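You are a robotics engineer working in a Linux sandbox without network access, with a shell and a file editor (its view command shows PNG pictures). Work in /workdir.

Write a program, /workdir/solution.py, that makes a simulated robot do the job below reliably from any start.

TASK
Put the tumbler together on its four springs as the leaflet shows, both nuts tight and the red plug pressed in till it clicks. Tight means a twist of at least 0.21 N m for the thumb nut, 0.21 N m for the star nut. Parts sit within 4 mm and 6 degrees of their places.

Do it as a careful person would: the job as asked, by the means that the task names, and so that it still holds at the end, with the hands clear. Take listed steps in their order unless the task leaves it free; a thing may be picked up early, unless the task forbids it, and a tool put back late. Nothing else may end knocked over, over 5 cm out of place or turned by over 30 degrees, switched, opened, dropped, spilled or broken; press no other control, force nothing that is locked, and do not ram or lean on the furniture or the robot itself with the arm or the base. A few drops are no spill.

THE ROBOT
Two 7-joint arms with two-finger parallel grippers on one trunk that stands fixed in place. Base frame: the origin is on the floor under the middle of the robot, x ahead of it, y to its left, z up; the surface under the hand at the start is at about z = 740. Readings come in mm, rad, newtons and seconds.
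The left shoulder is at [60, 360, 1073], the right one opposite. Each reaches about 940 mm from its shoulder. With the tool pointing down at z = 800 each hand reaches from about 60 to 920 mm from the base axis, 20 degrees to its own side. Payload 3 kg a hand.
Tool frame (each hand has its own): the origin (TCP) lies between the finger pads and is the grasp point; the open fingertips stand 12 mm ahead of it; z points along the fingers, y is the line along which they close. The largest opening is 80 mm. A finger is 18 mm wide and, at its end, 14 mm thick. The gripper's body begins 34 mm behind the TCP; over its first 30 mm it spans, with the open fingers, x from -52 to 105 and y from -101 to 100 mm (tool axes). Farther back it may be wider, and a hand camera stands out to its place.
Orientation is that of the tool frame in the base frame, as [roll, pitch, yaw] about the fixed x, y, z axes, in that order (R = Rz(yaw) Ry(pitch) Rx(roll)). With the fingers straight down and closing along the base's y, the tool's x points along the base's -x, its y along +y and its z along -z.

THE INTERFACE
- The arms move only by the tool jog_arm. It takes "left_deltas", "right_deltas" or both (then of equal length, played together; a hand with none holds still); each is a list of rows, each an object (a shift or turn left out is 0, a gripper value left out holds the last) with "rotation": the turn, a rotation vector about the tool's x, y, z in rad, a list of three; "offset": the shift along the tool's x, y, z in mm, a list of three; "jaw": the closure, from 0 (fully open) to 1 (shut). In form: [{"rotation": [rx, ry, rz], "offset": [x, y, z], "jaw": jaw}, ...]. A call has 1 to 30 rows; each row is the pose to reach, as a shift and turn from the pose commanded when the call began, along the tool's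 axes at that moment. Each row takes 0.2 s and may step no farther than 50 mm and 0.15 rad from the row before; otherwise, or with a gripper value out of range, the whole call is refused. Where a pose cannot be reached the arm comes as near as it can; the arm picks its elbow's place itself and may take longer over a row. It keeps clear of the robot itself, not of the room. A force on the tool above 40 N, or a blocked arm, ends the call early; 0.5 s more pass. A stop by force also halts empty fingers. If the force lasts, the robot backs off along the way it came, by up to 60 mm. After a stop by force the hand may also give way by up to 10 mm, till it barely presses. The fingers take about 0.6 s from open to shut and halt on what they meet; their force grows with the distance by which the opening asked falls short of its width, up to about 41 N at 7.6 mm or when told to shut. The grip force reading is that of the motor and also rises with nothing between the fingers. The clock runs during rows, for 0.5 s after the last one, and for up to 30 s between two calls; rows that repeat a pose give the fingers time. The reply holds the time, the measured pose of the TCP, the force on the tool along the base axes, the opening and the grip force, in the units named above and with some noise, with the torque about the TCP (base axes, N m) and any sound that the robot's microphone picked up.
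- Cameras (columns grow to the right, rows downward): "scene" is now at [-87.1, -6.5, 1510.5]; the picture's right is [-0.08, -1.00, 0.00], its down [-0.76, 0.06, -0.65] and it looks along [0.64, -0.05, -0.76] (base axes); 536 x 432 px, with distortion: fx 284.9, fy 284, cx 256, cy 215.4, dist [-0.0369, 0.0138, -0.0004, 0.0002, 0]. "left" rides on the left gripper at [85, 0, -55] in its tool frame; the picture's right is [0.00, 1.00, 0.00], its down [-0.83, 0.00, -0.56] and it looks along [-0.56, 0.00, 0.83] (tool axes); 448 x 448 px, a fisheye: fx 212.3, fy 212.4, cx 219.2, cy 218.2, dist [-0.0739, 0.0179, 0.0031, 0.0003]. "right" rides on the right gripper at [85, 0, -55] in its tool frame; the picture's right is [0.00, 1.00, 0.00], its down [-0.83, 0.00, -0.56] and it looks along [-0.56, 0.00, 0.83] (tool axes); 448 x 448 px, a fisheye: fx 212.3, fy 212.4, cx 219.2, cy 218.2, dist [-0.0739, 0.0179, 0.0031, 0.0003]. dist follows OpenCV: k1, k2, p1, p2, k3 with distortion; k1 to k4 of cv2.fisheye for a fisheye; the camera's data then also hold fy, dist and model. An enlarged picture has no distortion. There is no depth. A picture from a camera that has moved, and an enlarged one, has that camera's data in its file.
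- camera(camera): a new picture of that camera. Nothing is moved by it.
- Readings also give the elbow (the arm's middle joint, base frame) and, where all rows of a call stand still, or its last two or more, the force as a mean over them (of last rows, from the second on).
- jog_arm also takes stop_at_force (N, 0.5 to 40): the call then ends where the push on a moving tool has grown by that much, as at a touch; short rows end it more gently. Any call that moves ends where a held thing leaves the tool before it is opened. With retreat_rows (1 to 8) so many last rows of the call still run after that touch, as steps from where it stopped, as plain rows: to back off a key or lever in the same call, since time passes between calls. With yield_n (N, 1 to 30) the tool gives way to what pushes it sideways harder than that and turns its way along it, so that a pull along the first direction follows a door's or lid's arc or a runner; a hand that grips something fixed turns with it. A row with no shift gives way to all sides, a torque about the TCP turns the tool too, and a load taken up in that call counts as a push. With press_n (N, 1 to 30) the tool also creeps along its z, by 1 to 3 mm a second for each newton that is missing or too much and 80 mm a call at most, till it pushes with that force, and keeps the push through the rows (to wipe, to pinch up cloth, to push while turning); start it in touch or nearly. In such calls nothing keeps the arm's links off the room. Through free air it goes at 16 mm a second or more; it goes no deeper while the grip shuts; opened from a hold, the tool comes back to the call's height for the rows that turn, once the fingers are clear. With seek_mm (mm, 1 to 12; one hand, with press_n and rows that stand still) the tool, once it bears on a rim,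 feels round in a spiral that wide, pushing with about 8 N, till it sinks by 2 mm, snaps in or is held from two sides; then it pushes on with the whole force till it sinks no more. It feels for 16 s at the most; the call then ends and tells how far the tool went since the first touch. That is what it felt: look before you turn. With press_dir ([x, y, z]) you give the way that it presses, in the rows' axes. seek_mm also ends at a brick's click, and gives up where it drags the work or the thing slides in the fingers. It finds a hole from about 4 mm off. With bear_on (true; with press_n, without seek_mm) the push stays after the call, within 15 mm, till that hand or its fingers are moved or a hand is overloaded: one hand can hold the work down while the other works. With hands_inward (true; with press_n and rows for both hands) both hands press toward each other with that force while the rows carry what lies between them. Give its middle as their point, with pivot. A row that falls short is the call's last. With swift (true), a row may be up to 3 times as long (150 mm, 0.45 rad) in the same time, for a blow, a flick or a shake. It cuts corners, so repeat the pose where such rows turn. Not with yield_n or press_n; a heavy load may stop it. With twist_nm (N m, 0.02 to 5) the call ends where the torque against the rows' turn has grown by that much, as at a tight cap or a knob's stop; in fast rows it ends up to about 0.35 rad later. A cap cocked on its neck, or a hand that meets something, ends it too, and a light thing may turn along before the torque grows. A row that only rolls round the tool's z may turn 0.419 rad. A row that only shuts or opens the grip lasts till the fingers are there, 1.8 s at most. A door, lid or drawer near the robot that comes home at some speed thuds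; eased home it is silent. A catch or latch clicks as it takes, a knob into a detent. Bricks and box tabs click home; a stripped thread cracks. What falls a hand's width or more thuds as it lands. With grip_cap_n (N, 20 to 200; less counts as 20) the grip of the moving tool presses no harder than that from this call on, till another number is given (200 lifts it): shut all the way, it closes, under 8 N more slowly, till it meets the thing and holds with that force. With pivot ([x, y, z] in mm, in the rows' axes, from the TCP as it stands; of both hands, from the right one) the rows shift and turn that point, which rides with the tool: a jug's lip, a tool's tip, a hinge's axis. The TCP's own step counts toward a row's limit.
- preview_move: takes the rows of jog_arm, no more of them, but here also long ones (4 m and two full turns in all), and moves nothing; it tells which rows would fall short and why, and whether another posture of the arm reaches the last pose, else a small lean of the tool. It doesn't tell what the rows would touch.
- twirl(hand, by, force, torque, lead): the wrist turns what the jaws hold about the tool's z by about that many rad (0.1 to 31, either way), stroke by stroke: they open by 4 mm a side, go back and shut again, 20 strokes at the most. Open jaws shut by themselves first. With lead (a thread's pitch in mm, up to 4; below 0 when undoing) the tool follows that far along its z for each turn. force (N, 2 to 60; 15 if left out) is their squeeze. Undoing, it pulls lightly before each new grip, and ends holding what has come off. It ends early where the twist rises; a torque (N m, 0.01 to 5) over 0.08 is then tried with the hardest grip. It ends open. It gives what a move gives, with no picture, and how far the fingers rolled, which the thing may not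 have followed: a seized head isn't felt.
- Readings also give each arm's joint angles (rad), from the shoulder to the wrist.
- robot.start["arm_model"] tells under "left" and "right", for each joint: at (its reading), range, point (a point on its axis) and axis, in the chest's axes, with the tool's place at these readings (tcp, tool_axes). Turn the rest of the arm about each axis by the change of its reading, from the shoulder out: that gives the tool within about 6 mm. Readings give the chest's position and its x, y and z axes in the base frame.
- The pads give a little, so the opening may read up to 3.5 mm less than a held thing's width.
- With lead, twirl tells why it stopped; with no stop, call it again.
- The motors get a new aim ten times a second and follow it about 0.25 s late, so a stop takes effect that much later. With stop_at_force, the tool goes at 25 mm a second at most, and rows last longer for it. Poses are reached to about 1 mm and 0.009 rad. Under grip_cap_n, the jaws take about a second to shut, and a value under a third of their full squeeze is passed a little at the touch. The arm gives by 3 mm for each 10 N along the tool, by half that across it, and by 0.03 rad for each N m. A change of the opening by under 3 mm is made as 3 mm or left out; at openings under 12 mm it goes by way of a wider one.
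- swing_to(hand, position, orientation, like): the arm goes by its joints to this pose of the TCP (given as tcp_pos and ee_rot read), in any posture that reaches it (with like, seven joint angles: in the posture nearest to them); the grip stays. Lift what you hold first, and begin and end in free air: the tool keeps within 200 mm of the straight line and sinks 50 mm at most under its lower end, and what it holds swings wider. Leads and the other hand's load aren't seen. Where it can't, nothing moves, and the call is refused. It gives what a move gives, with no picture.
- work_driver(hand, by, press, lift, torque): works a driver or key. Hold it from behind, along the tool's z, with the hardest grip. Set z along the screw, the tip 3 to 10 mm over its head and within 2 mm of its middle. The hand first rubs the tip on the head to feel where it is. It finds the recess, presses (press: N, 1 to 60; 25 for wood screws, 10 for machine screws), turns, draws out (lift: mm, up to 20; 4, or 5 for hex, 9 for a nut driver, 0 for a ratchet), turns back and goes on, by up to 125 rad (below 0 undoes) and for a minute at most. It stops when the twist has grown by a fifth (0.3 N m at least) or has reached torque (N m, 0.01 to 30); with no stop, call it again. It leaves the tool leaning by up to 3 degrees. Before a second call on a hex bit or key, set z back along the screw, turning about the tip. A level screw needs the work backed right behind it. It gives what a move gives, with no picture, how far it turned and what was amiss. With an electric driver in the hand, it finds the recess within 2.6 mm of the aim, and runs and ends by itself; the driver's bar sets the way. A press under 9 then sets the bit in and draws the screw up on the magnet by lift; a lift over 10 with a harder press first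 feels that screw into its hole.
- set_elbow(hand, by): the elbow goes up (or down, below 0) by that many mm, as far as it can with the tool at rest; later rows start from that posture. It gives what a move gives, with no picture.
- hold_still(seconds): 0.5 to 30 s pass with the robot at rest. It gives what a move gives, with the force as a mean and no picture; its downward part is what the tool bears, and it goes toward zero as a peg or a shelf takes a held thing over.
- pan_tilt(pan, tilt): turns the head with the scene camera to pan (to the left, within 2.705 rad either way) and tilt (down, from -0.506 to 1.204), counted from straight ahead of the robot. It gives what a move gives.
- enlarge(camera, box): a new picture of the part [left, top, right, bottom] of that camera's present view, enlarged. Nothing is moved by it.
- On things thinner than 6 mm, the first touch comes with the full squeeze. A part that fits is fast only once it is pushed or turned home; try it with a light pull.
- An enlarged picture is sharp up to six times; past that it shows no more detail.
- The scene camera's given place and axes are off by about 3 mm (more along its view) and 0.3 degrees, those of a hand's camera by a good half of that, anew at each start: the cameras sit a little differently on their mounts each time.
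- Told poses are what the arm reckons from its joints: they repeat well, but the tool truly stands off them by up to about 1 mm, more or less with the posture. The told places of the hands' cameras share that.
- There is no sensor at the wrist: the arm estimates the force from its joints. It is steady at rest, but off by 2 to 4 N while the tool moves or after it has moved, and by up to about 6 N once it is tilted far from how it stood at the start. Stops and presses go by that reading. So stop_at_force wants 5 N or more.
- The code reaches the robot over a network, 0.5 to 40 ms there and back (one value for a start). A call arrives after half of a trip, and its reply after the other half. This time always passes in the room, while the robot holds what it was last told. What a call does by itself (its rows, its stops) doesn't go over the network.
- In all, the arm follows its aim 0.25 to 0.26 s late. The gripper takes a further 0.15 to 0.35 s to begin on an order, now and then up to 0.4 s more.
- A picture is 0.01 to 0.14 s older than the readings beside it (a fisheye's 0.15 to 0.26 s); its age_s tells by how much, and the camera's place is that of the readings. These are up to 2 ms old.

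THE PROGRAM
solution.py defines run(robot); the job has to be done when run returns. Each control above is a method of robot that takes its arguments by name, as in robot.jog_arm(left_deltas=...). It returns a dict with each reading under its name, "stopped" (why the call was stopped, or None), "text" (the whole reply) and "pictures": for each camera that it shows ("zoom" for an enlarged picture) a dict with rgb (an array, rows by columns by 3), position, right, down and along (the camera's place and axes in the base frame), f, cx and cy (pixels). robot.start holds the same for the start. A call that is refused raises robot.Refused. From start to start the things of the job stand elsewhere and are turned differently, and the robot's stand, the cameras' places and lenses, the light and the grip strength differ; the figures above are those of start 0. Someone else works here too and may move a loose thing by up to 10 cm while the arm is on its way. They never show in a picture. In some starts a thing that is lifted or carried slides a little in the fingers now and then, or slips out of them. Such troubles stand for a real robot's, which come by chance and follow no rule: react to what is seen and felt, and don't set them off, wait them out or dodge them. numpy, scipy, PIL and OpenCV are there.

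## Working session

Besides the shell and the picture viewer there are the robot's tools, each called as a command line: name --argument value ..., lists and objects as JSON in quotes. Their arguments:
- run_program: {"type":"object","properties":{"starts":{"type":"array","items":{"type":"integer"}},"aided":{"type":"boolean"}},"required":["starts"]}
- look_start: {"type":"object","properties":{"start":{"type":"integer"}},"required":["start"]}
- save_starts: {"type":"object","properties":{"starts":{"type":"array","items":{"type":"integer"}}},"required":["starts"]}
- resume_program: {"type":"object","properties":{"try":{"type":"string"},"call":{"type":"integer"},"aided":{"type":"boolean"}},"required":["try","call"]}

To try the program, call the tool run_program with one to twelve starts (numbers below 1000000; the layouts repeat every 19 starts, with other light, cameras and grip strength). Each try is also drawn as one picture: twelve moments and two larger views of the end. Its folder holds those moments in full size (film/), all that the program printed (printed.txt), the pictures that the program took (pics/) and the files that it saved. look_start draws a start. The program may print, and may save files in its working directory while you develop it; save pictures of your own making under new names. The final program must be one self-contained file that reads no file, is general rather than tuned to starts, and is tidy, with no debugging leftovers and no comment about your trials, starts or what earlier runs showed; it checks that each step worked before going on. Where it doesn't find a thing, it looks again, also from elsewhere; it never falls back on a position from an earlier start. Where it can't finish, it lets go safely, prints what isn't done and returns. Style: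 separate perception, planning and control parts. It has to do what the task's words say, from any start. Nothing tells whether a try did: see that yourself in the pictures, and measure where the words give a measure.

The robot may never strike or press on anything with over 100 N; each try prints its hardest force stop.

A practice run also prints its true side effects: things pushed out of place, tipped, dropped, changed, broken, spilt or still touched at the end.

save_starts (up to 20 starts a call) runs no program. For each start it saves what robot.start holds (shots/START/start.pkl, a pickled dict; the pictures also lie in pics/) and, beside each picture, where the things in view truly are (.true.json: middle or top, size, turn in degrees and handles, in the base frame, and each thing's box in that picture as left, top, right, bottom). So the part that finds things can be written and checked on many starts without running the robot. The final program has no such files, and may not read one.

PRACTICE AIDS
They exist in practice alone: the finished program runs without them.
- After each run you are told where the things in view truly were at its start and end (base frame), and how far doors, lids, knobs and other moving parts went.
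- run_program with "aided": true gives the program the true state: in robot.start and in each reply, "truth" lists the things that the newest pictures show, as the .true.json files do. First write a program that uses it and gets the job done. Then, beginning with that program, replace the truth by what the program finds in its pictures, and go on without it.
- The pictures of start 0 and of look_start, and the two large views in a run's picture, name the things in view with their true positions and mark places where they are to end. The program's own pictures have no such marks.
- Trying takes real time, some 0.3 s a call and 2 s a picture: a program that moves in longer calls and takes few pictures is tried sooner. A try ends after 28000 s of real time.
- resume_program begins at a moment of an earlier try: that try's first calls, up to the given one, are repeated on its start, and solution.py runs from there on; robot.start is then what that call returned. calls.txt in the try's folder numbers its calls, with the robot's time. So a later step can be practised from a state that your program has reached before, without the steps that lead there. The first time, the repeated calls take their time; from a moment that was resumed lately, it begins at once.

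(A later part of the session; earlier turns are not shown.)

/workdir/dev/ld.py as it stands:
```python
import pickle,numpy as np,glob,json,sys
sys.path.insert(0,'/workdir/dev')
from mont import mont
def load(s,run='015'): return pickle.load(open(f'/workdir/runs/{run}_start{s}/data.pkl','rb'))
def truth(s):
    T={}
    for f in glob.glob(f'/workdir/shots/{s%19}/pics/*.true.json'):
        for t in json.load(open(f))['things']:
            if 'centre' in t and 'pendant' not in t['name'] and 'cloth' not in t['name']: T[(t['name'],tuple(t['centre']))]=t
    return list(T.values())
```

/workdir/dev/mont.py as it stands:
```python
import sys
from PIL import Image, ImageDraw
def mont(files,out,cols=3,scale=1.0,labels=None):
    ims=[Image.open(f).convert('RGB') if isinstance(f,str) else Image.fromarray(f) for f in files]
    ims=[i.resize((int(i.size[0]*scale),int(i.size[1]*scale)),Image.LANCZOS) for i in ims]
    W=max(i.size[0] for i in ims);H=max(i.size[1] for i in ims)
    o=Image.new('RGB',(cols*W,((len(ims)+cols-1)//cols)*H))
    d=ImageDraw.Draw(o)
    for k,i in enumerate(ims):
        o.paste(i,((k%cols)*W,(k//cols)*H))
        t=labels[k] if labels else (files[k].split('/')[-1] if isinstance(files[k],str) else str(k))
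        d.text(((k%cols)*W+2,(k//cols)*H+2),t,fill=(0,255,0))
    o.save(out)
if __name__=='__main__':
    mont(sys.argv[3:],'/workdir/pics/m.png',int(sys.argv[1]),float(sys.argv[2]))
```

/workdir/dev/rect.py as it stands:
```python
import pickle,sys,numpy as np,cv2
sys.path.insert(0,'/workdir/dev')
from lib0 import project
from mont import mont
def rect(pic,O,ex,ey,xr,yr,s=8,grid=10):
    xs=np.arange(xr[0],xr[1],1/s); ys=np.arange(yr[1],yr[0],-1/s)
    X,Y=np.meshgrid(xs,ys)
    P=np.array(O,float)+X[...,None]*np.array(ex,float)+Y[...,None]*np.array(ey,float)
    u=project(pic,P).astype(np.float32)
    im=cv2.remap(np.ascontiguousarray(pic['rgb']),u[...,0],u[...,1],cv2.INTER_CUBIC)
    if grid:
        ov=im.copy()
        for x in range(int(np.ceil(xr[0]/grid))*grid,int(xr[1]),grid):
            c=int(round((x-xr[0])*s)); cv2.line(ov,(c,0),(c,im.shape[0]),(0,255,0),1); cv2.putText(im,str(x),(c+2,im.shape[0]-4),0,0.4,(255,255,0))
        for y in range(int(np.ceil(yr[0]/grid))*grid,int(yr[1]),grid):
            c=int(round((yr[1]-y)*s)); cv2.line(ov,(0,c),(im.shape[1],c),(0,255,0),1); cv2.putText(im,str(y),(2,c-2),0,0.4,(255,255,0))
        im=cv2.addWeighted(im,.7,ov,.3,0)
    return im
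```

```bash
cd /workdir; cut -c1-300 runs/012_start0/printed.txt | head -50
```

```text
first 439.1 [538.8, -16.4, 946.9] q7 1.721 Tz 0.13 F [0.6, -0.4, -0.7] 30.4  dt 6.5 base:-107/0/776 plate:-108/0/877 bowl:-90/0/865 lid:-106/0/902 rubber:-156/0/917 thumb:24/0/886 star:97/0/936
#3 grip right t=440.2 p=[539.2 -16.3 946.9] err=[0.4 0.1 0. ] [-0.002 -0.     0.   ] F=[0.9, -0.4, -0.2] T=[0.02, 0.16, 0.16] gap=41.3 gf=0.1  dt=3.4
back 443.3 [539.3, -16.6, 947.0] q7 -3.321 Tz 0.11 F [0.2, -0.6, -0.3] 41.3  dt 5.0 base:-107/0/776 plate:-108/0/877 bowl:-90/0/865 lid:-106/0/901 rubber:-156/0/917 thumb:24/0/886 star:97/0/936
#6 grip right t=444.7 p=[539.2 -16.3 946.9] err=[-0.1  0.3 -0.1] [ 0.001  0.001 -0.01 ] F=[0.1, -0.9, -0.6] T=[0.16, 0.12, 0.04] gap=31.4 gf=18.9  dt=4.3
stroke 448.6 [539.4, -16.5, 946.5] q7 1.728 Tz -0.06 F [1.4, -0.6, -1.1] 31.4  dt 23.8 base:-107/0/776 plate:-109/0/877 bowl:-90/0/865 lid:-106/0/902 rubber:-157/0/917 thumb:24/0/886 star:157/0/936
#9 grip right t=450.2 p=[539.4 -16.4 947. ] err=[0.  0.1 0.5] [ 0.    -0.001 -0.   ] F=[1.4, -0.5, 0.3] T=[0.02, 0.1, 0.13] gap=41.3 gf=0.1  dt=3.4
back 453.4 [539.2, -16.1, 947.0] q7 -3.328 Tz -0.09 F [1.0, -0.6, 0.1] 41.3  dt 5.1 base:-107/0/776 plate:-108/0/877 bowl:-90/0/865 lid:-106/0/901 rubber:-156/0/917 thumb:24/0/886 star:157/0/935
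#12 grip right t=454.7 p=[538.9 -16.4 946.8] err=[-0.3 -0.3 -0.2] [-0.    -0.    -0.008] F=[1.5, -0.1, 0.0] T=[-0.01, 0.1, 0.02] gap=31.0 gf=17.9  dt=4.3
stroke 459.0 [539.1, -16.4, 946.2] q7 1.726 Tz 0.06 F [1.4, -0.5, -1.9] 31.0  dt 26.5 base:-107/0/776 plate:-109/0/877 bowl:-91/0/865 lid:-107/0/902 rubber:-157/0/917 thumb:24/0/886 star:-142/0/935
#15 grip right t=460.9 p=[539.3 -16.4 947. ] err=[0.2 0.  0.8] [0. 0. 0.] F=[0.8, -0.3, 0.7] T=[-0.01, 0.15, 0.22] gap=41.0 gf=0.1  dt=4.3
back 464.0 [539.1, -16.4, 947.0] q7 -3.334 Tz 0.21 F [0.7, -0.3, 0.6] 41.0  dt 5.5 base:-107/0/776 plate:-109/0/877 bowl:-91/0/865 lid:-107/0/901 rubber:-157/0/917 thumb:24/0/886 star:-142/0/935
#18 grip right t=465.4 p=[538.9 -16.3 947.1] err=[-0.2  0.1  0.1] [ 0.    -0.    -0.012] F=[0.3, -0.3, 0.5] T=[0.16, -0.11, 0.23] gap=30.4 gf=16.4  dt=4.2
stroke 469.2 [539.2, -16.6, 946.4] q7 1.728 Tz -0.04 F [0.1, -0.8, -1.5] 30.4  dt 23.2 base:-107/0/776 plate:-109/0/877 bowl:-91/0/865 lid:-106/0/902 rubber:-157/0/917 thumb:24/0/886 star:-82/0/934
#21 grip right t=471.1 p=[539.7 -16.7 947.2] err=[ 0.5 -0.1  0.8] [0. 0. 0.] F=[0.0, -1.4, -0.3] T=[0.16, -0.03, 0.0] gap=41.3 gf=0.0  dt=4.4
back 474.2 [539.6, -17.1, 946.8] q7 -3.332 Tz 0.14 F [0.2, -0.6, -0.2] 41.3  dt 4.9 base:-107/0/776 plate:-109/0/877 bowl:-90/0/865 lid:-106/0/901 rubber:-157/0/917 thumb:24/0/886 star:-82/0/934
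#24 grip right t=475.8 p=[539.  -16.3 946.4] err=[-0.6  0.8 -0.4] [-0.008  0.003 -0.002] F=[0.8, -0.1, 0.0] T=[0.08, 0.13, 0.17] gap=31.0 gf=18.2  dt=4.9
stroke 479.7 [539.0, -16.8, 946.0] q7 1.728 Tz -0.07 F [0.6, -1.1, -2.0] 31.0  dt 21.4 base:-107/0/776 plate:-108/0/877 bowl:-90/0/865 lid:-106/0/902 rubber:-157/0/917 thumb:24/0/886 star:-22/0/933
#27 grip right t=481.4 p=[539.3 -16.7 947. ] err=[0.3 0.1 1. ] [0. 0. 0.] F=[0.7, -1.5, 0.0] T=[-0.04, -0.01, 0.02] gap=41.0 gf=0.0  dt=4.0
back 484.5 [539.3, -16.6, 947.1] q7 -3.33 Tz 0.02 F [1.1, -1.1, -0.1] 41.0  dt 5.6 base:-107/0/776 plate:-108/0/877 bowl:-90/0/865 lid:-106/0/901 rubber:-157/0/917 thumb:24/0/886 star:-22/0/933
#30 grip right t=485.8 p=[539.1 -16.4 947.2] err=[-0.2  0.2  0.1] [-0.     0.    -0.012] F=[0.7, -0.5, -0.6] T=[0.01, -0.02, -0.12] gap=30.7 gf=17.2  dt=4.1
stroke 487.1 [539.0, -16.3, 947.0] q7 -2.354 Tz 0.23 F [0.5, -1.0, 0.9] 30.7 stopped in row 4 (right hand): the torque grew by the amount asked; the commanded pose is now the measured one dt 10.0 base:-107/0/776 plate:-108/0/877 bowl:-90/0/865 lid:-106/0/901 rubber:-156/0/917 thumb:24/0/886 star:-80
#36 grip right t=489.3 p=[539.  -16.3 947. ] err=[0. 0. 0.] [-0.     0.    -0.002] F=[0.7, -0.4, 0.7] T=[-0.07, 0.05, 0.21] gap=40.6 gf=0.1  dt=3.7
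back 491.9 [539.5, -16.8, 947.5] q7 -3.646 Tz -0.07 F [1.2, -0.4, 0.8] 40.6 right hand out of reach, approached as far as the arm can: row 5 (row 5: joint 7 at its end (1 is at the shoulder); short by 0.0 mm and 0.105 rad) dt 4.9 base:-107/0/776 plate:-108/0/877 bowl:-90/0/865 lid:-106/0/901 rubber:
twirl 548.0 [539.1, -15.9, 945.3] q7 -0.717 Tz -0.07 F [0.6, -0.3, 0.0] 48.0 fingers rolled: 16.005 | strokes: 6 dt 212.0 base:-107/0/776 plate:-109/0/877 bowl:-91/0/865 lid:-107/0/901 rubber:-157/0/917 star:133/0/930
twirl 563.9 [538.7, -15.5, 944.6] q7 -1.025 Tz -0.17 F [0.8, 0.5, -0.6] 47.7 fingers rolled: 0.559 | strokes: 2 | stopped: the twist at the wrist rose to the torque asked for dt 51.2 base:-107/0/776 plate:-107/0/877 bowl:-88/0/865 lid:-104/0/901 rubber:-155/0/917 star:133/0/930
#45 move right t=565.9 p=[ 539.2  -16.  1000.8] err=[0.2 0.  0.8] [0. 0. 0.] F=[0.0, -1.4, -0.4] T=[-0.01, -0.15, 0.05] gap=47.7 gf=0.1  dt=1.6
#46 move right t=569.3 p=[ 404.7 -177.7 1000.1] err=[-0.3  0.3  0.1] [ 0.004 -0.005  0.002] F=[1.4, 0.3, 1.3] T=[-0.09, 0.21, -0.08] gap=39.7 gf=0.0  dt=5.5
  truth filler plug [([405.0, -178.0, 749.0], 134.0, 0, [740.0, 758.0])]
#48 move right t=571.1 p=[ 404.5 -177.8  800.8] err=[-0.5  0.2  0.8] [ 0.002 -0.002 -0.004] F=[1.5, -0.3, -0.2] T=[-0.01, 0.13, -0.01] gap=39.7 gf=0.1  dt=3.1
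#49 move right t=572.2 p=[ 405.3 -177.8  760.1] err=[0.3 0.2 0.1] [ 0.004 -0.002 -0.005] F=[2.1, -1.0, 1.1] T=[0.01, 0.04, -0.16] gap=39.7 gf=0.1  dt=1.8
#50 grip right t=573.4 p=[ 405.3 -177.8  760.1] err=[0.3 0.2 0.1] [ 0.002 -0.002 -0.005] F=[2.0, -1.0, 1.1] T=[0.02, 0.04, -0.15] gap=23.0 gf=41.4  dt=1.9
#51 move right t=575.3 p=[ 404.4 -177.6  970. ] err=[-0.6  0.4  0. ] [-0.002  0.004 -0.002] F=[0.3, -1.2, -0.3] T=[0.09, 0.01, 0.07] gap=23.0 gf=40.7  dt=4.5
  truth tumbler lid [([539.0, -15.0, 901.0], -104.0, 0, [890.0, 913.0])]
#53 move right t=577.8 p=[529.9 -53.6 970.3] err=[0.6 0.2 0.3] [-0.003 -0.001  0.003] F=[-0.8, -1.5, 0.0] T=[0.08, -0.21, -0.19] gap=23.0 gf=41.0  dt=5.9
#56 move right t=580.0 p=[529.1 -54.1 923.6] err=[-0.2 -0.3  0.6] [-0.003 -0.001  0.   ] F=[0.2, -0.8, 0.5] T=[0.03, 0.07, 0.01] gap=23.0 gf=40.8  dt=2.6
#59 move right t=582.9 p=[529.3 -54.1 914.3] err=[0. 0. 0.] [0. 0. 0.] F=[0.8, -1.1, 1.1] T=[0.06, -0.06, -0.05] gap=23.0 gf=41.7 stopped in row 7 (right hand): TOUCH dt=3.2
```

```bash
cd /workdir; python3 - <<'E'
import sys; sys.path.insert(0,'dev')
from ld import *
from rect import rect
ims=[]
for f in ['plate_side','plate_under']:
    d=pickle.load(open(f'runs/004_start0/{f}.pkl','rb')); l=d['last']
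    p=np.array(l['left_tcp_pos']); v=d['pic']['position']-p; print(f,p,v.round(1),l['right_ee_rot'],l['right_tcp_pos'],l['right_joint angles'],l['right_elbow'])
    ims.append(d['pic']['rgb'])
d=pickle.load(open(f'runs/004_start0/plate_side.pkl','rb')); p=np.array(d['last']['left_tcp_pos'])
ims.append(pickle.load(open(f'runs/012_start0/hole.pkl','rb'))['pic']['rgb'])
mont(ims,'pics/m.png',3,1.4)
E
cat dev/e2.py | head -50
```

```text
plate_side [ 559.9   60.  1079.8] [  -0.8 -228.8  -80.5] [3.14, 0.873, -1.573] [559.9, -72.5, 1029.3] [0.384, 0.07, -0.035, 2.22, 1.164, 0.902, -2.018] [158.0, -324.2, 1382.0]
plate_under [ 559.6   60.  1080. ] [   0.  -230.2 -180.6] [-3.14, 0.876, -1.571] [560.5, -73.8, 930.3] [0.421, 0.26, -0.063, 2.22, 1.339, 0.848, -2.258] [209.0, -299.0, 1356.8]
def run(robot):
    b=Bot(robot)
    T=lambda n,i=0:np.array(truth(robot.start,n)[i]['centre'])
    S=np.array([560,60,1080.])
    R=tilted(np.pi/2,np.radians(50))
    print(R)
    def cam(dz,dist=230):
        b.move('right',S+[0,-dist,dz]-R@np.array([85,0,-55.]),R)
    cam(0,300)
    b.move('left',S,down(np.pi/2*0))
    cam(0)
    b.zoom('right',S+[0,0,20],70,'hand_x')
    b.move('left',S,down(-np.pi/2))
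    b.zoom('right',S+[0,0,20],110,'hand_y')
    b.zoom('right',S+[0,0,10],50,'hand_y2')
    cam(-100)
    b.zoom('right',S+[0,0,20],110,'hand_y3')
    for n,z,gap,half,dz in (('coil spring',772,40,38,-20),('shaker plate',850,40,75,-80),('tumbler bowl',778,50,80,-20),('tumbler lid',764,50,80,-15),('clamp washer',754,50,38,-10),('thumb nut',756,50,38,-10),('star nut',761,50,38,-10),('filler plug',760,50,38,-10)):
        P=T(n); nm=n.split()[-1] if n[0]!='t' or 'tumbler' in n else 'thumb'
        cam(dz,330)
        b.move('left',[P[0],P[1],950],down(-np.pi/2*0),jaw=1-gap/80)
        b.move('left',[P[0],P[1],z+25])
        b.move('left',[P[0],P[1],z],step=10,stop_at_force=8)
        b.grip('left',0,grip_cap_n=20)
        b.move('left',[P[0],P[1],950])
        b.move('left',S,down(-np.pi/2))
        cam(dz)
        b.zoom('right',S+[0,0,dz],half,nm+'_side')
        if nm=='plate':
            cam(-20); b.zoom('right',S+[0,0,-30],38,'rod_side')
        cam(dz-100)
        b.zoom('right',S+[0,0,dz],half,nm+'_under')
        cam(dz,330)
        b.move('left',[P[0],P[1],950],down(0))
        b.move('left',[P[0],P[1],z+15])
        b.move('left',[P[0],P[1],z],step=10,stop_at_force=8)
        b.grip('left',gap)
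        b.move('left',[P[0],P[1],950])
    b.move('left',[500,165,900],down(0),jaw=0)
    b.zoom('left',T('tumbler bowl'),100,'bowl_top')
    b.move('left',[520,-16,900],down(0))
    b.zoom('left',T('tumbler base')+[0,0,25],100,'base_top')
    b.move('left',[400,-16,900],down(0))
    b.move('left',[400,-16,790],down(0))
    b.zoom('left',T('tumbler base')+[0,0,25],70,'base_side')
```

View /workdir/pics/m.png

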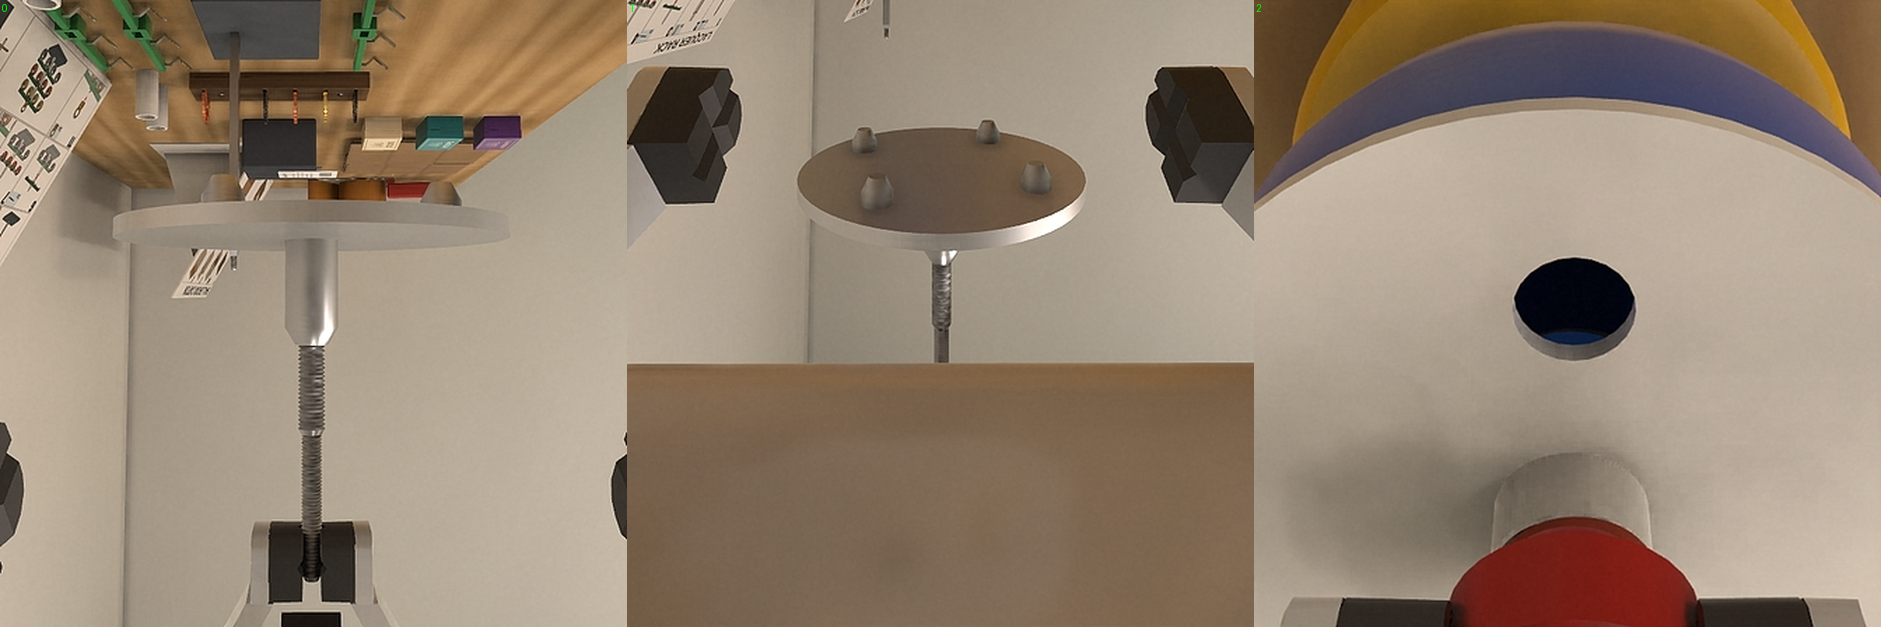

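```bash
cd /workdir; ls; ls dev src runs; cat dev/lib0.py; cat dev/ld.py
```

```text
dev
pics
runs
shots
solution.py
src
start0
dev:
c1.py
e1.py
e10.py
e11.py
e2.py
e3.py
e4.py
e5.py
e6.py
e7.py
e8.py
e9.py
fit0.py
ld.py
lib0.py
mont.py
rect.py
t1.py
t2.py
t3.py
t4.py
t5.py

runs:
002_start0
003_start0
004_start0
005_start0
006_start0
007_start0
008_start0
009_start0
010_start0
011_start0
012_start0
013_start0
014_start1
014_start2
014_start3
014_start4
015_start1
015_start10
015_start15
015_start2
015_start7
015_start9

src:
import numpy as np, pickle, time
from scipy.spatial.transform import Rotation as Rot
def down(yaw=0.0):
    """fingers down; yaw 0: camera on the robot's side, closing along y"""
    return Rot.from_euler('z',yaw).as_matrix()@np.diag([-1.,1,-1])
class Bot:
    def __init__(s,robot):
        s.r=robot; s.last=robot.start; s.cmd={}
        for h in('left','right'): s.sync(h)
        s.n=0; s.lenient=False; s.lens=dict(robot.start.get('pictures',{}))
    def sync(s,h): s.cmd[h]=s.pose(h)
    def pose(s,h): return np.array(s.last[h+'_tcp_pos'],float),Rot.from_euler('xyz',s.last[h+'_ee_rot']).as_matrix()
    def call(s,name,**k):
        t=time.time()
        r=getattr(s.r,name)(**k); s.n+=1
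        if 'left_tcp_pos' in r: s.last=r
        s.dt=time.time()-t
        return r
    def rows(s,h,p,R,step=40,astep=0.14,jaw=None,n=None):
        p0,R0=s.cmd[h]
        d=R0.T@(p-p0); rv=Rot.from_matrix(R0.T@R).as_rotvec()
        n=n or max(1,int(np.ceil(max(np.linalg.norm(d)/step,np.linalg.norm(rv)/astep))))
        rows=[dict(offset=(d*(i+1)/n).tolist(),rotation=(rv*(i+1)/n).tolist()) for i in range(n)]
        if jaw is not None:
            for r in rows: r['jaw']=jaw
        return rows
    def move(s,h,p=None,R=None,step=40,astep=0.14,jaw=None,hold=0,quiet=False,**k):
        p=s.cmd[h][0] if p is None else np.array(p,float); R=s.cmd[h][1] if R is None else R
        while True:
            rows=s.rows(h,p,R,step,astep,jaw)
            last=len(rows)+hold<=30
            rows=rows+[rows[-1]]*hold if last else rows[:20]
            r=s.call('jog_arm',**{h+'_deltas':rows},**k)
            p0,R0=s.cmd[h]
            s.cmd[h]=(p0+R0@np.array(rows[-1]['offset']),R0@Rot.from_rotvec(rows[-1]['rotation']).as_matrix())
            if 'out of reach' in r['text']:
                s.show(h,'SHORT'); s.sync(h)
                if not s.lenient: raise RuntimeError('short')
                break
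            if r['stopped'] or 'press_n' in k or 'yield_n' in k: s.sync(h); break
            if last: break
        if not quiet: s.show(h,'move')
        return r
    def grip(s,h,gap,n=1,**k):
        r=s.call('jog_arm',**{h+'_deltas':[dict(jaw=float(np.clip(1-gap/80,0,1)))]*n},**k); s.show(h,'grip'); return r
    def show(s,h,tag=''):
        r=s.last; p,R=s.pose(h)
        e=Rot.from_matrix(R@s.cmd[h][1].T).as_rotvec()
        print(f"#{s.n} {tag} {h} t={r['clock']:.1f} p={np.round(p,1)} err={np.round(p-s.cmd[h][0],1)} {np.round(e,3)} F={r[h+'_force']} T={r[h+'_torque']} gap={r[h+'_finger_gap']} gf={r[h+'_grip_force']} {extra(r)} dt={s.dt:.1f}")
    def campose(s,h):
        p,R=s.pose(h)
        if h not in s.lens: s.lens[h]=s.call('camera',camera=h)['pictures'][h]
        return dict(position=p+R@np.array([85,0,-55.]),right=R@np.array([0,1.,0]),down=R@np.array([-.8272,0,-.562]),along=R@np.array([-.562,0,.8272]),**{k:s.lens[h][k] for k in('f','fy','cx','cy','dist','model')})
    def zoom(s,cam,P,half,name=None):
        s.call('hold_still',seconds=0.5)
        pic=s.campose(cam)
        u=np.clip(project(pic,np.array([P],float))[0],half,448-half)
        z=s.call('enlarge',camera=cam,box=[int(u[0]-half),int(u[1]-half),int(u[0]+half),int(u[1]+half)])['pictures']['zoom']
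        if name: pickle.dump(dict(pic=z,last={k:v for k,v in s.last.items() if k!='pictures'}),open(name+'.pkl','wb'))
        return z
def extra(r):
    keys=('clock','left_','right_','chest','head','left joints','right joints','stops so far')
    return ' | '.join(l for l in r['text'].split('\n') if l and not l.startswith(keys)).replace("the force on the tool changed by as much as was asked; the commanded pose now lies on the row's line, as far along as the tool got","TOUCH")
def project(pic,P):
    d=np.asarray(P,float)-pic['position']
    x,y,z=d@np.array(pic['right']),d@np.array(pic['down']),d@np.array(pic['along'])
    m=pic.get('model'); fy=pic.get('fy',pic['f'])
    if m=='fisheye':
        r=np.hypot(x,y)+1e-9; t=np.arctan2(r,z); k=pic['dist']
        td=t*(1+k[0]*t**2+k[1]*t**4+k[2]*t**6+k[3]*t**8); a,b=td*x/r,td*y/r
    else:
        a,b=x/z,y/z
        if m:
            k1,k2,p1,p2,k3=pic['dist']; r2=a*a+b*b; g=1+k1*r2+k2*r2**2+k3*r2**3
            a,b=a*g+2*p1*a*b+p2*(r2+2*a*a),b*g+p1*(r2+2*b*b)+2*p2*a*b
    return np.stack([pic['f']*a+pic['cx'],fy*b+pic['cy']],-1)
def truth(r,name):
    return [t for t in r['truth'] if t['name']==name]

def tilted(yaw,tilt):
    return down(yaw)@Rot.from_euler('y',-tilt).as_matrix()
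def fine(b,h,p,R=None,tol=0.6):
    R=b.cmd[h][1] if R is None else R
    p=np.array(p,float)
    b.move(h,p,R,hold=1)
    e=p-b.pose(h)[0]
    if np.linalg.norm(e[:2])>tol:
        b.move(h,b.cmd[h][0]+0.7*e,R,hold=1); b.cmd[h]=(p,R)
def TT(b,name,cam='scene'):
    r=b.call('camera',camera=cam)
    t=truth(r,name); print('  truth',name,[(x['centre'],x['yaw'],x['tilt'],x['foot_top_z']) for x in t]); return t
def tell(b,cam='left'):
    r=b.call('camera',camera=cam)
    for t in r['truth']:
        if 'pendant' not in t['name'] and 'centre' in t and t['centre'][2]>775: print('   T',t['name'],t['centre'],t.get('yaw'),t.get('tilt'),t.get('foot_top_z'))
def watch(b,h,S,dist=220,yaw=None,elev=0.0):
    yaw=(-np.pi/2 if h=='left' else np.pi/2) if yaw is None else yaw
    R=tilted(yaw,np.radians(50)-elev)
    d=np.array([np.cos(yaw)*np.cos(elev),np.sin(yaw)*np.cos(elev),-np.sin(elev)])
    b.move(h,np.array(S)-d*dist-R@np.array([85,0,-55.]),R)
def yaws(b,cam):
    r=b.call('camera',camera=cam)
    return ' '.join(f"{t['name'].split()[-1] if 'nut' not in t['name'] and 'washer' not in t['name'] else t['name'].split()[0]}:{t['yaw']:.0f}/{t['tilt']}/{t['centre'][2]:.0f}" for t in r['truth'] if t['name'] in ('tumbler base','shaker plate','tumbler bowl','thumb nut','clamp washer','star nut','tumbler lid','rubber washer') and (t['centre'][2]>775))
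def roll(b,h,a,n=1,hold=2,**k):
    rows=[dict(rotation=[0,0,a*(i+1)/n]) for i in range(n)]
    r=b.call('jog_arm',**{h+'_deltas':rows+[rows[-1]]*hold},**k); b.sync(h); return r
import pickle,numpy as np,glob,json,sys
sys.path.insert(0,'/workdir/dev')
from mont import mont
def load(s,run='015'): return pickle.load(open(f'/workdir/runs/{run}_start{s}/data.pkl','rb'))
def truth(s):
    T={}
    for f in glob.glob(f'/workdir/shots/{s%19}/pics/*.true.json'):
        for t in json.load(open(f))['things']:
            if 'centre' in t and 'pendant' not in t['name'] and 'cloth' not in t['name']: T[(t['name'],tuple(t['centre']))]=t
    return list(T.values())
```

```bash
cd /workdir; cat dev/t2.py; cat dev/fit0.py; cat dev/t4.py
```

```text
import sys; sys.path.insert(0,'dev')
from ld import *
import cv2,time
from lib0 import project
def feat(rgb,s=0.7):
    L=np.log(cv2.GaussianBlur(rgb.astype(np.float32),(0,0),s)+4)
    return np.dstack([L[...,0]-L[...,1],L[...,1]-L[...,2],L[...,1]])
def wood(p):
    F=feat(p['rgb'])
    X,Y=np.meshgrid(np.arange(350,750,8.),np.arange(-250,250,8.)); u=project(p,np.dstack([X,Y,X*0+740]).reshape(-1,3)).round().astype(int)
    ok=(u>=0).all(1)&(u[:,0]<F.shape[1])&(u[:,1]<F.shape[0]); w=F[u[ok,1],u[ok,0]]
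    w=w[(w[:,0]>0.06)&(w[:,0]<0.35)&(w[:,1]>0.18)&(w[:,1]<0.7)]
    m=np.median(w,0); n=np.hypot(*m[:2]); e=m[:2]/n
    sat=(F[...,:2]@e)/n; cr=F[...,:2]@[e[1],-e[0]]
    return (sat>0.55)&(sat<1.6)&(abs(cr)<0.11)&(F[...,2]>m[2]-1.1)
out=[]
for s in (1,7,9,10,15,2):
    D=load(s); V=[x['pic'] for x in D if x['tag'] in('A','B','Sz')]
    if s==2: V=[v for v in V if v['rgb'].mean()<150]
    M=[wood(p) for p in V]
    if s==9: mont([np.where(m[...,None],0,p['rgb']).astype(np.uint8)+(m[...,None]*np.array([0,90,0])).astype(np.uint8) for m,p in zip(M,V)],'pics/m1.png',3,1.2)
    X,Y=np.meshgrid(np.arange(1050,250,-2.),np.arange(550,-650,-2.),indexing='ij')
    def free(z):
        c=np.zeros(X.shape,int)
        for p,m in zip(V,M):
            u=project(p,np.dstack([X,Y,X*0+z])).astype(np.float32)
            c+=cv2.remap(m.astype(np.uint8),u[...,0],u[...,1],cv2.INTER_NEAREST)
        return c
    t=time.time(); c=free(745); H=np.where(c>0,0,1); occ=c==0
    for z in range(755,1030,10):
        occ=occ&(free(z)==0); H+=occ
    print(time.time()-t)
    im=cv2.applyColorMap((H*8).astype(np.uint8),cv2.COLORMAP_TURBO)[...,::-1].copy(); im[c>0]=(c[c>0]*45)[:,None]
    for t in truth(s): cv2.circle(im,(int((550-t['centre'][1])/2),int((1050-t['centre'][0])/2)),1,(255,0,0),-1)
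    out.append(im)
mont(out,'pics/m.png',3,1)
import numpy as np, cv2, itertools
from scipy.spatial.transform import Rotation as Rot
from lib0 import project
class View:
    def __init__(s,pic,mount=np.zeros(6)):
        s.pic=pic; s.rgb=pic['rgb']; s.told=np.array(pic['position'],float),np.array([pic['right'],pic['down'],pic['along']],float); s.maps={}; s.set(mount)
    def set(s,m):
        o,A=s.told
        s.origin=o+np.asarray(m[:3])@A; s.axes=Rot.from_rotvec(m[3:]).as_matrix().T@A
    def project(s,P):
        return project({**s.pic,'position':s.origin,'right':s.axes[0],'down':s.axes[1],'along':s.axes[2]},P)
    def scale(s,P):
        P=np.asarray(P,float); return np.linalg.norm(s.project(P+s.axes[0])-s.project(P))
    def edges(s,sig):
        sig=round(sig,1)
        if sig not in s.maps:
            im=s.rgb.astype(np.float32); im=cv2.GaussianBlur(im/im.mean(),(0,0),sig)
            k=sig*2.5/2
            gx=cv2.Sobel(im,-1,1,0,ksize=1)*k; gy=cv2.Sobel(im,-1,0,1,ksize=1)*k
            s.maps[sig]=np.dstack([(gx*gx-gy*gy).mean(2),2*(gx*gy).mean(2)])
        return s.maps[sig]
    def support(s,P,Tn,sig):
        u=s.project(P); t=s.project(P+0.1*Tn)-u
        from scipy.ndimage import map_coordinates as mc
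        m=s.edges(sig); c=[u[...,1],u[...,0]]
        A=mc(m[...,0],c,order=1); B=mc(m[...,1],c,order=1)
        g=np.sqrt(np.maximum(0,(A*(t[...,1]**2-t[...,0]**2)-2*B*t[...,0]*t[...,1])/((t*t).sum(-1)+1e-12)))
        return g/(g+0.12)
def ring(r,z,c=(0,0),n=48,a0=0,a1=2*np.pi):
    a=a0+(np.arange(n)+.5)/n*(a1-a0)
    return np.c_[c[0]+r*np.cos(a),c[1]+r*np.sin(a),np.full(n,z)],np.c_[-np.sin(a),np.cos(a),0*a]
def cat(*e): return np.vstack([x[0] for x in e]),np.vstack([x[1] for x in e])
def climb(f,x,step,tol=0.02):
    x=np.array(x,float); step=np.array(step,float); k=1.; best=f(x)
    from scipy.optimize import minimize
    r=minimize(lambda y:-f(x+y*step),np.zeros(len(x)),method='Powell',options=dict(xtol=1e-2,ftol=1e-6))
    return x+r.x*step,-r.fun
import sys; sys.path.insert(0,'dev')
from ld import *
from fit0 import *
from t3 import pegs,hand,nominal
np.set_printoptions(precision=2,suppress=True,linewidth=200)
def tv(x,m=np.zeros(6)):
    p=dict(x['pic']); p['position']=p['position']-nominal(x); return View(p,m)
def calib(s,h,D):
    B=[t for t in truth(s) if t['name']=='tumbler base'][0]
    X=[x for x in D if x['tag']=='cal' and hand(x)==h]
    V=[tv(x) for x in X]; P0,T0=pegs()
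    def sc(v,q,sig):
        R=Rot.from_euler('z',q[3]).as_matrix(); return v.support(P0@R.T+q[:3],T0@R.T,sig).mean()
    E=[]
    for v in V:
        q=np.array([*B['centre'][:2],740,np.radians(B['yaw'])])
        q=max([q+[a,b,0,0] for a in np.arange(-4,4.1,.7) for b in np.arange(-4,4.1,.7)],key=lambda q:sc(v,q,2))
        for sig in(2,1.): q,b=climb(lambda q:sc(v,q,sig),q,[.3,.3,.3,.005])
        E.append(q)
    E=np.array(E); M=np.vstack([np.c_[np.eye(3)[:,:2],-v.axes.T] for v in V]); y=(E[:,:3]-[0,0,740]).ravel()
    sol=np.linalg.lstsq(M,y,rcond=None)[0]
    return np.r_[sol[2:],0,0,0],sol[:2]
M0={'coil spring':[(9.8,30),(7,30)],'clamp washer':[(4.5,9),(16,4.5)],'thumb nut':[(4,14),(14.5,13.5)],'rubber washer':[(12,8),(3.6,8)],'filler plug':[(12,17.5)],'tumbler lid':[(70.5,9),(3.5,23)],'shaker plate':[(58,14)],'tumbler bowl':[(68.5,60),(8.5,35),(16,35)],'star nut':[(15,18.5)]}
if __name__=='__main__':
  S={}
  for s in (1,7,9,10,15):
    D=load(s); m={h:calib(s,h,D) for h in('left','right')}
    for h in m: S.setdefault('tumbler base',[]).append(([tv(x,m[h][0]) for x in D if x['tag']=='cal' and hand(x)==h],np.r_[m[h][1],740]))
    for a,b in zip(D,D[1:]):
        n=a['tag'][3:]
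        if a['tag'][:3]=='hi:' and n in M0:
            h=hand(a); V=[tv(a,m[h][0]),tv(b,m[h][0])]; c=np.r_[np.round(a['last'][h+'_tcp_pos'][:2]),740]
            c=np.r_[min([t['centre'][:2] for t in truth(s)],key=lambda t:np.hypot(*(t-c[:2]))),740]
            P,T=cat(*[ring(*e) for e in M0[n]]); q=np.zeros(2)
            for sig in(5,3,1.5): q,sc=climb(lambda q:np.mean([v.support(P+c+[*q,0],T,sig).mean() for v in V]),q,[.2,.2])
            print(s,h,n,q,round(sc,2)); S.setdefault(n,[]).append((V,c+[*q,0]))
  pickle.dump({n:[([ (v.pic,v.origin,v.axes) for v in V],c) for V,c in L] for n,L in S.items()},open('/tmp/S.pkl','wb'))
```

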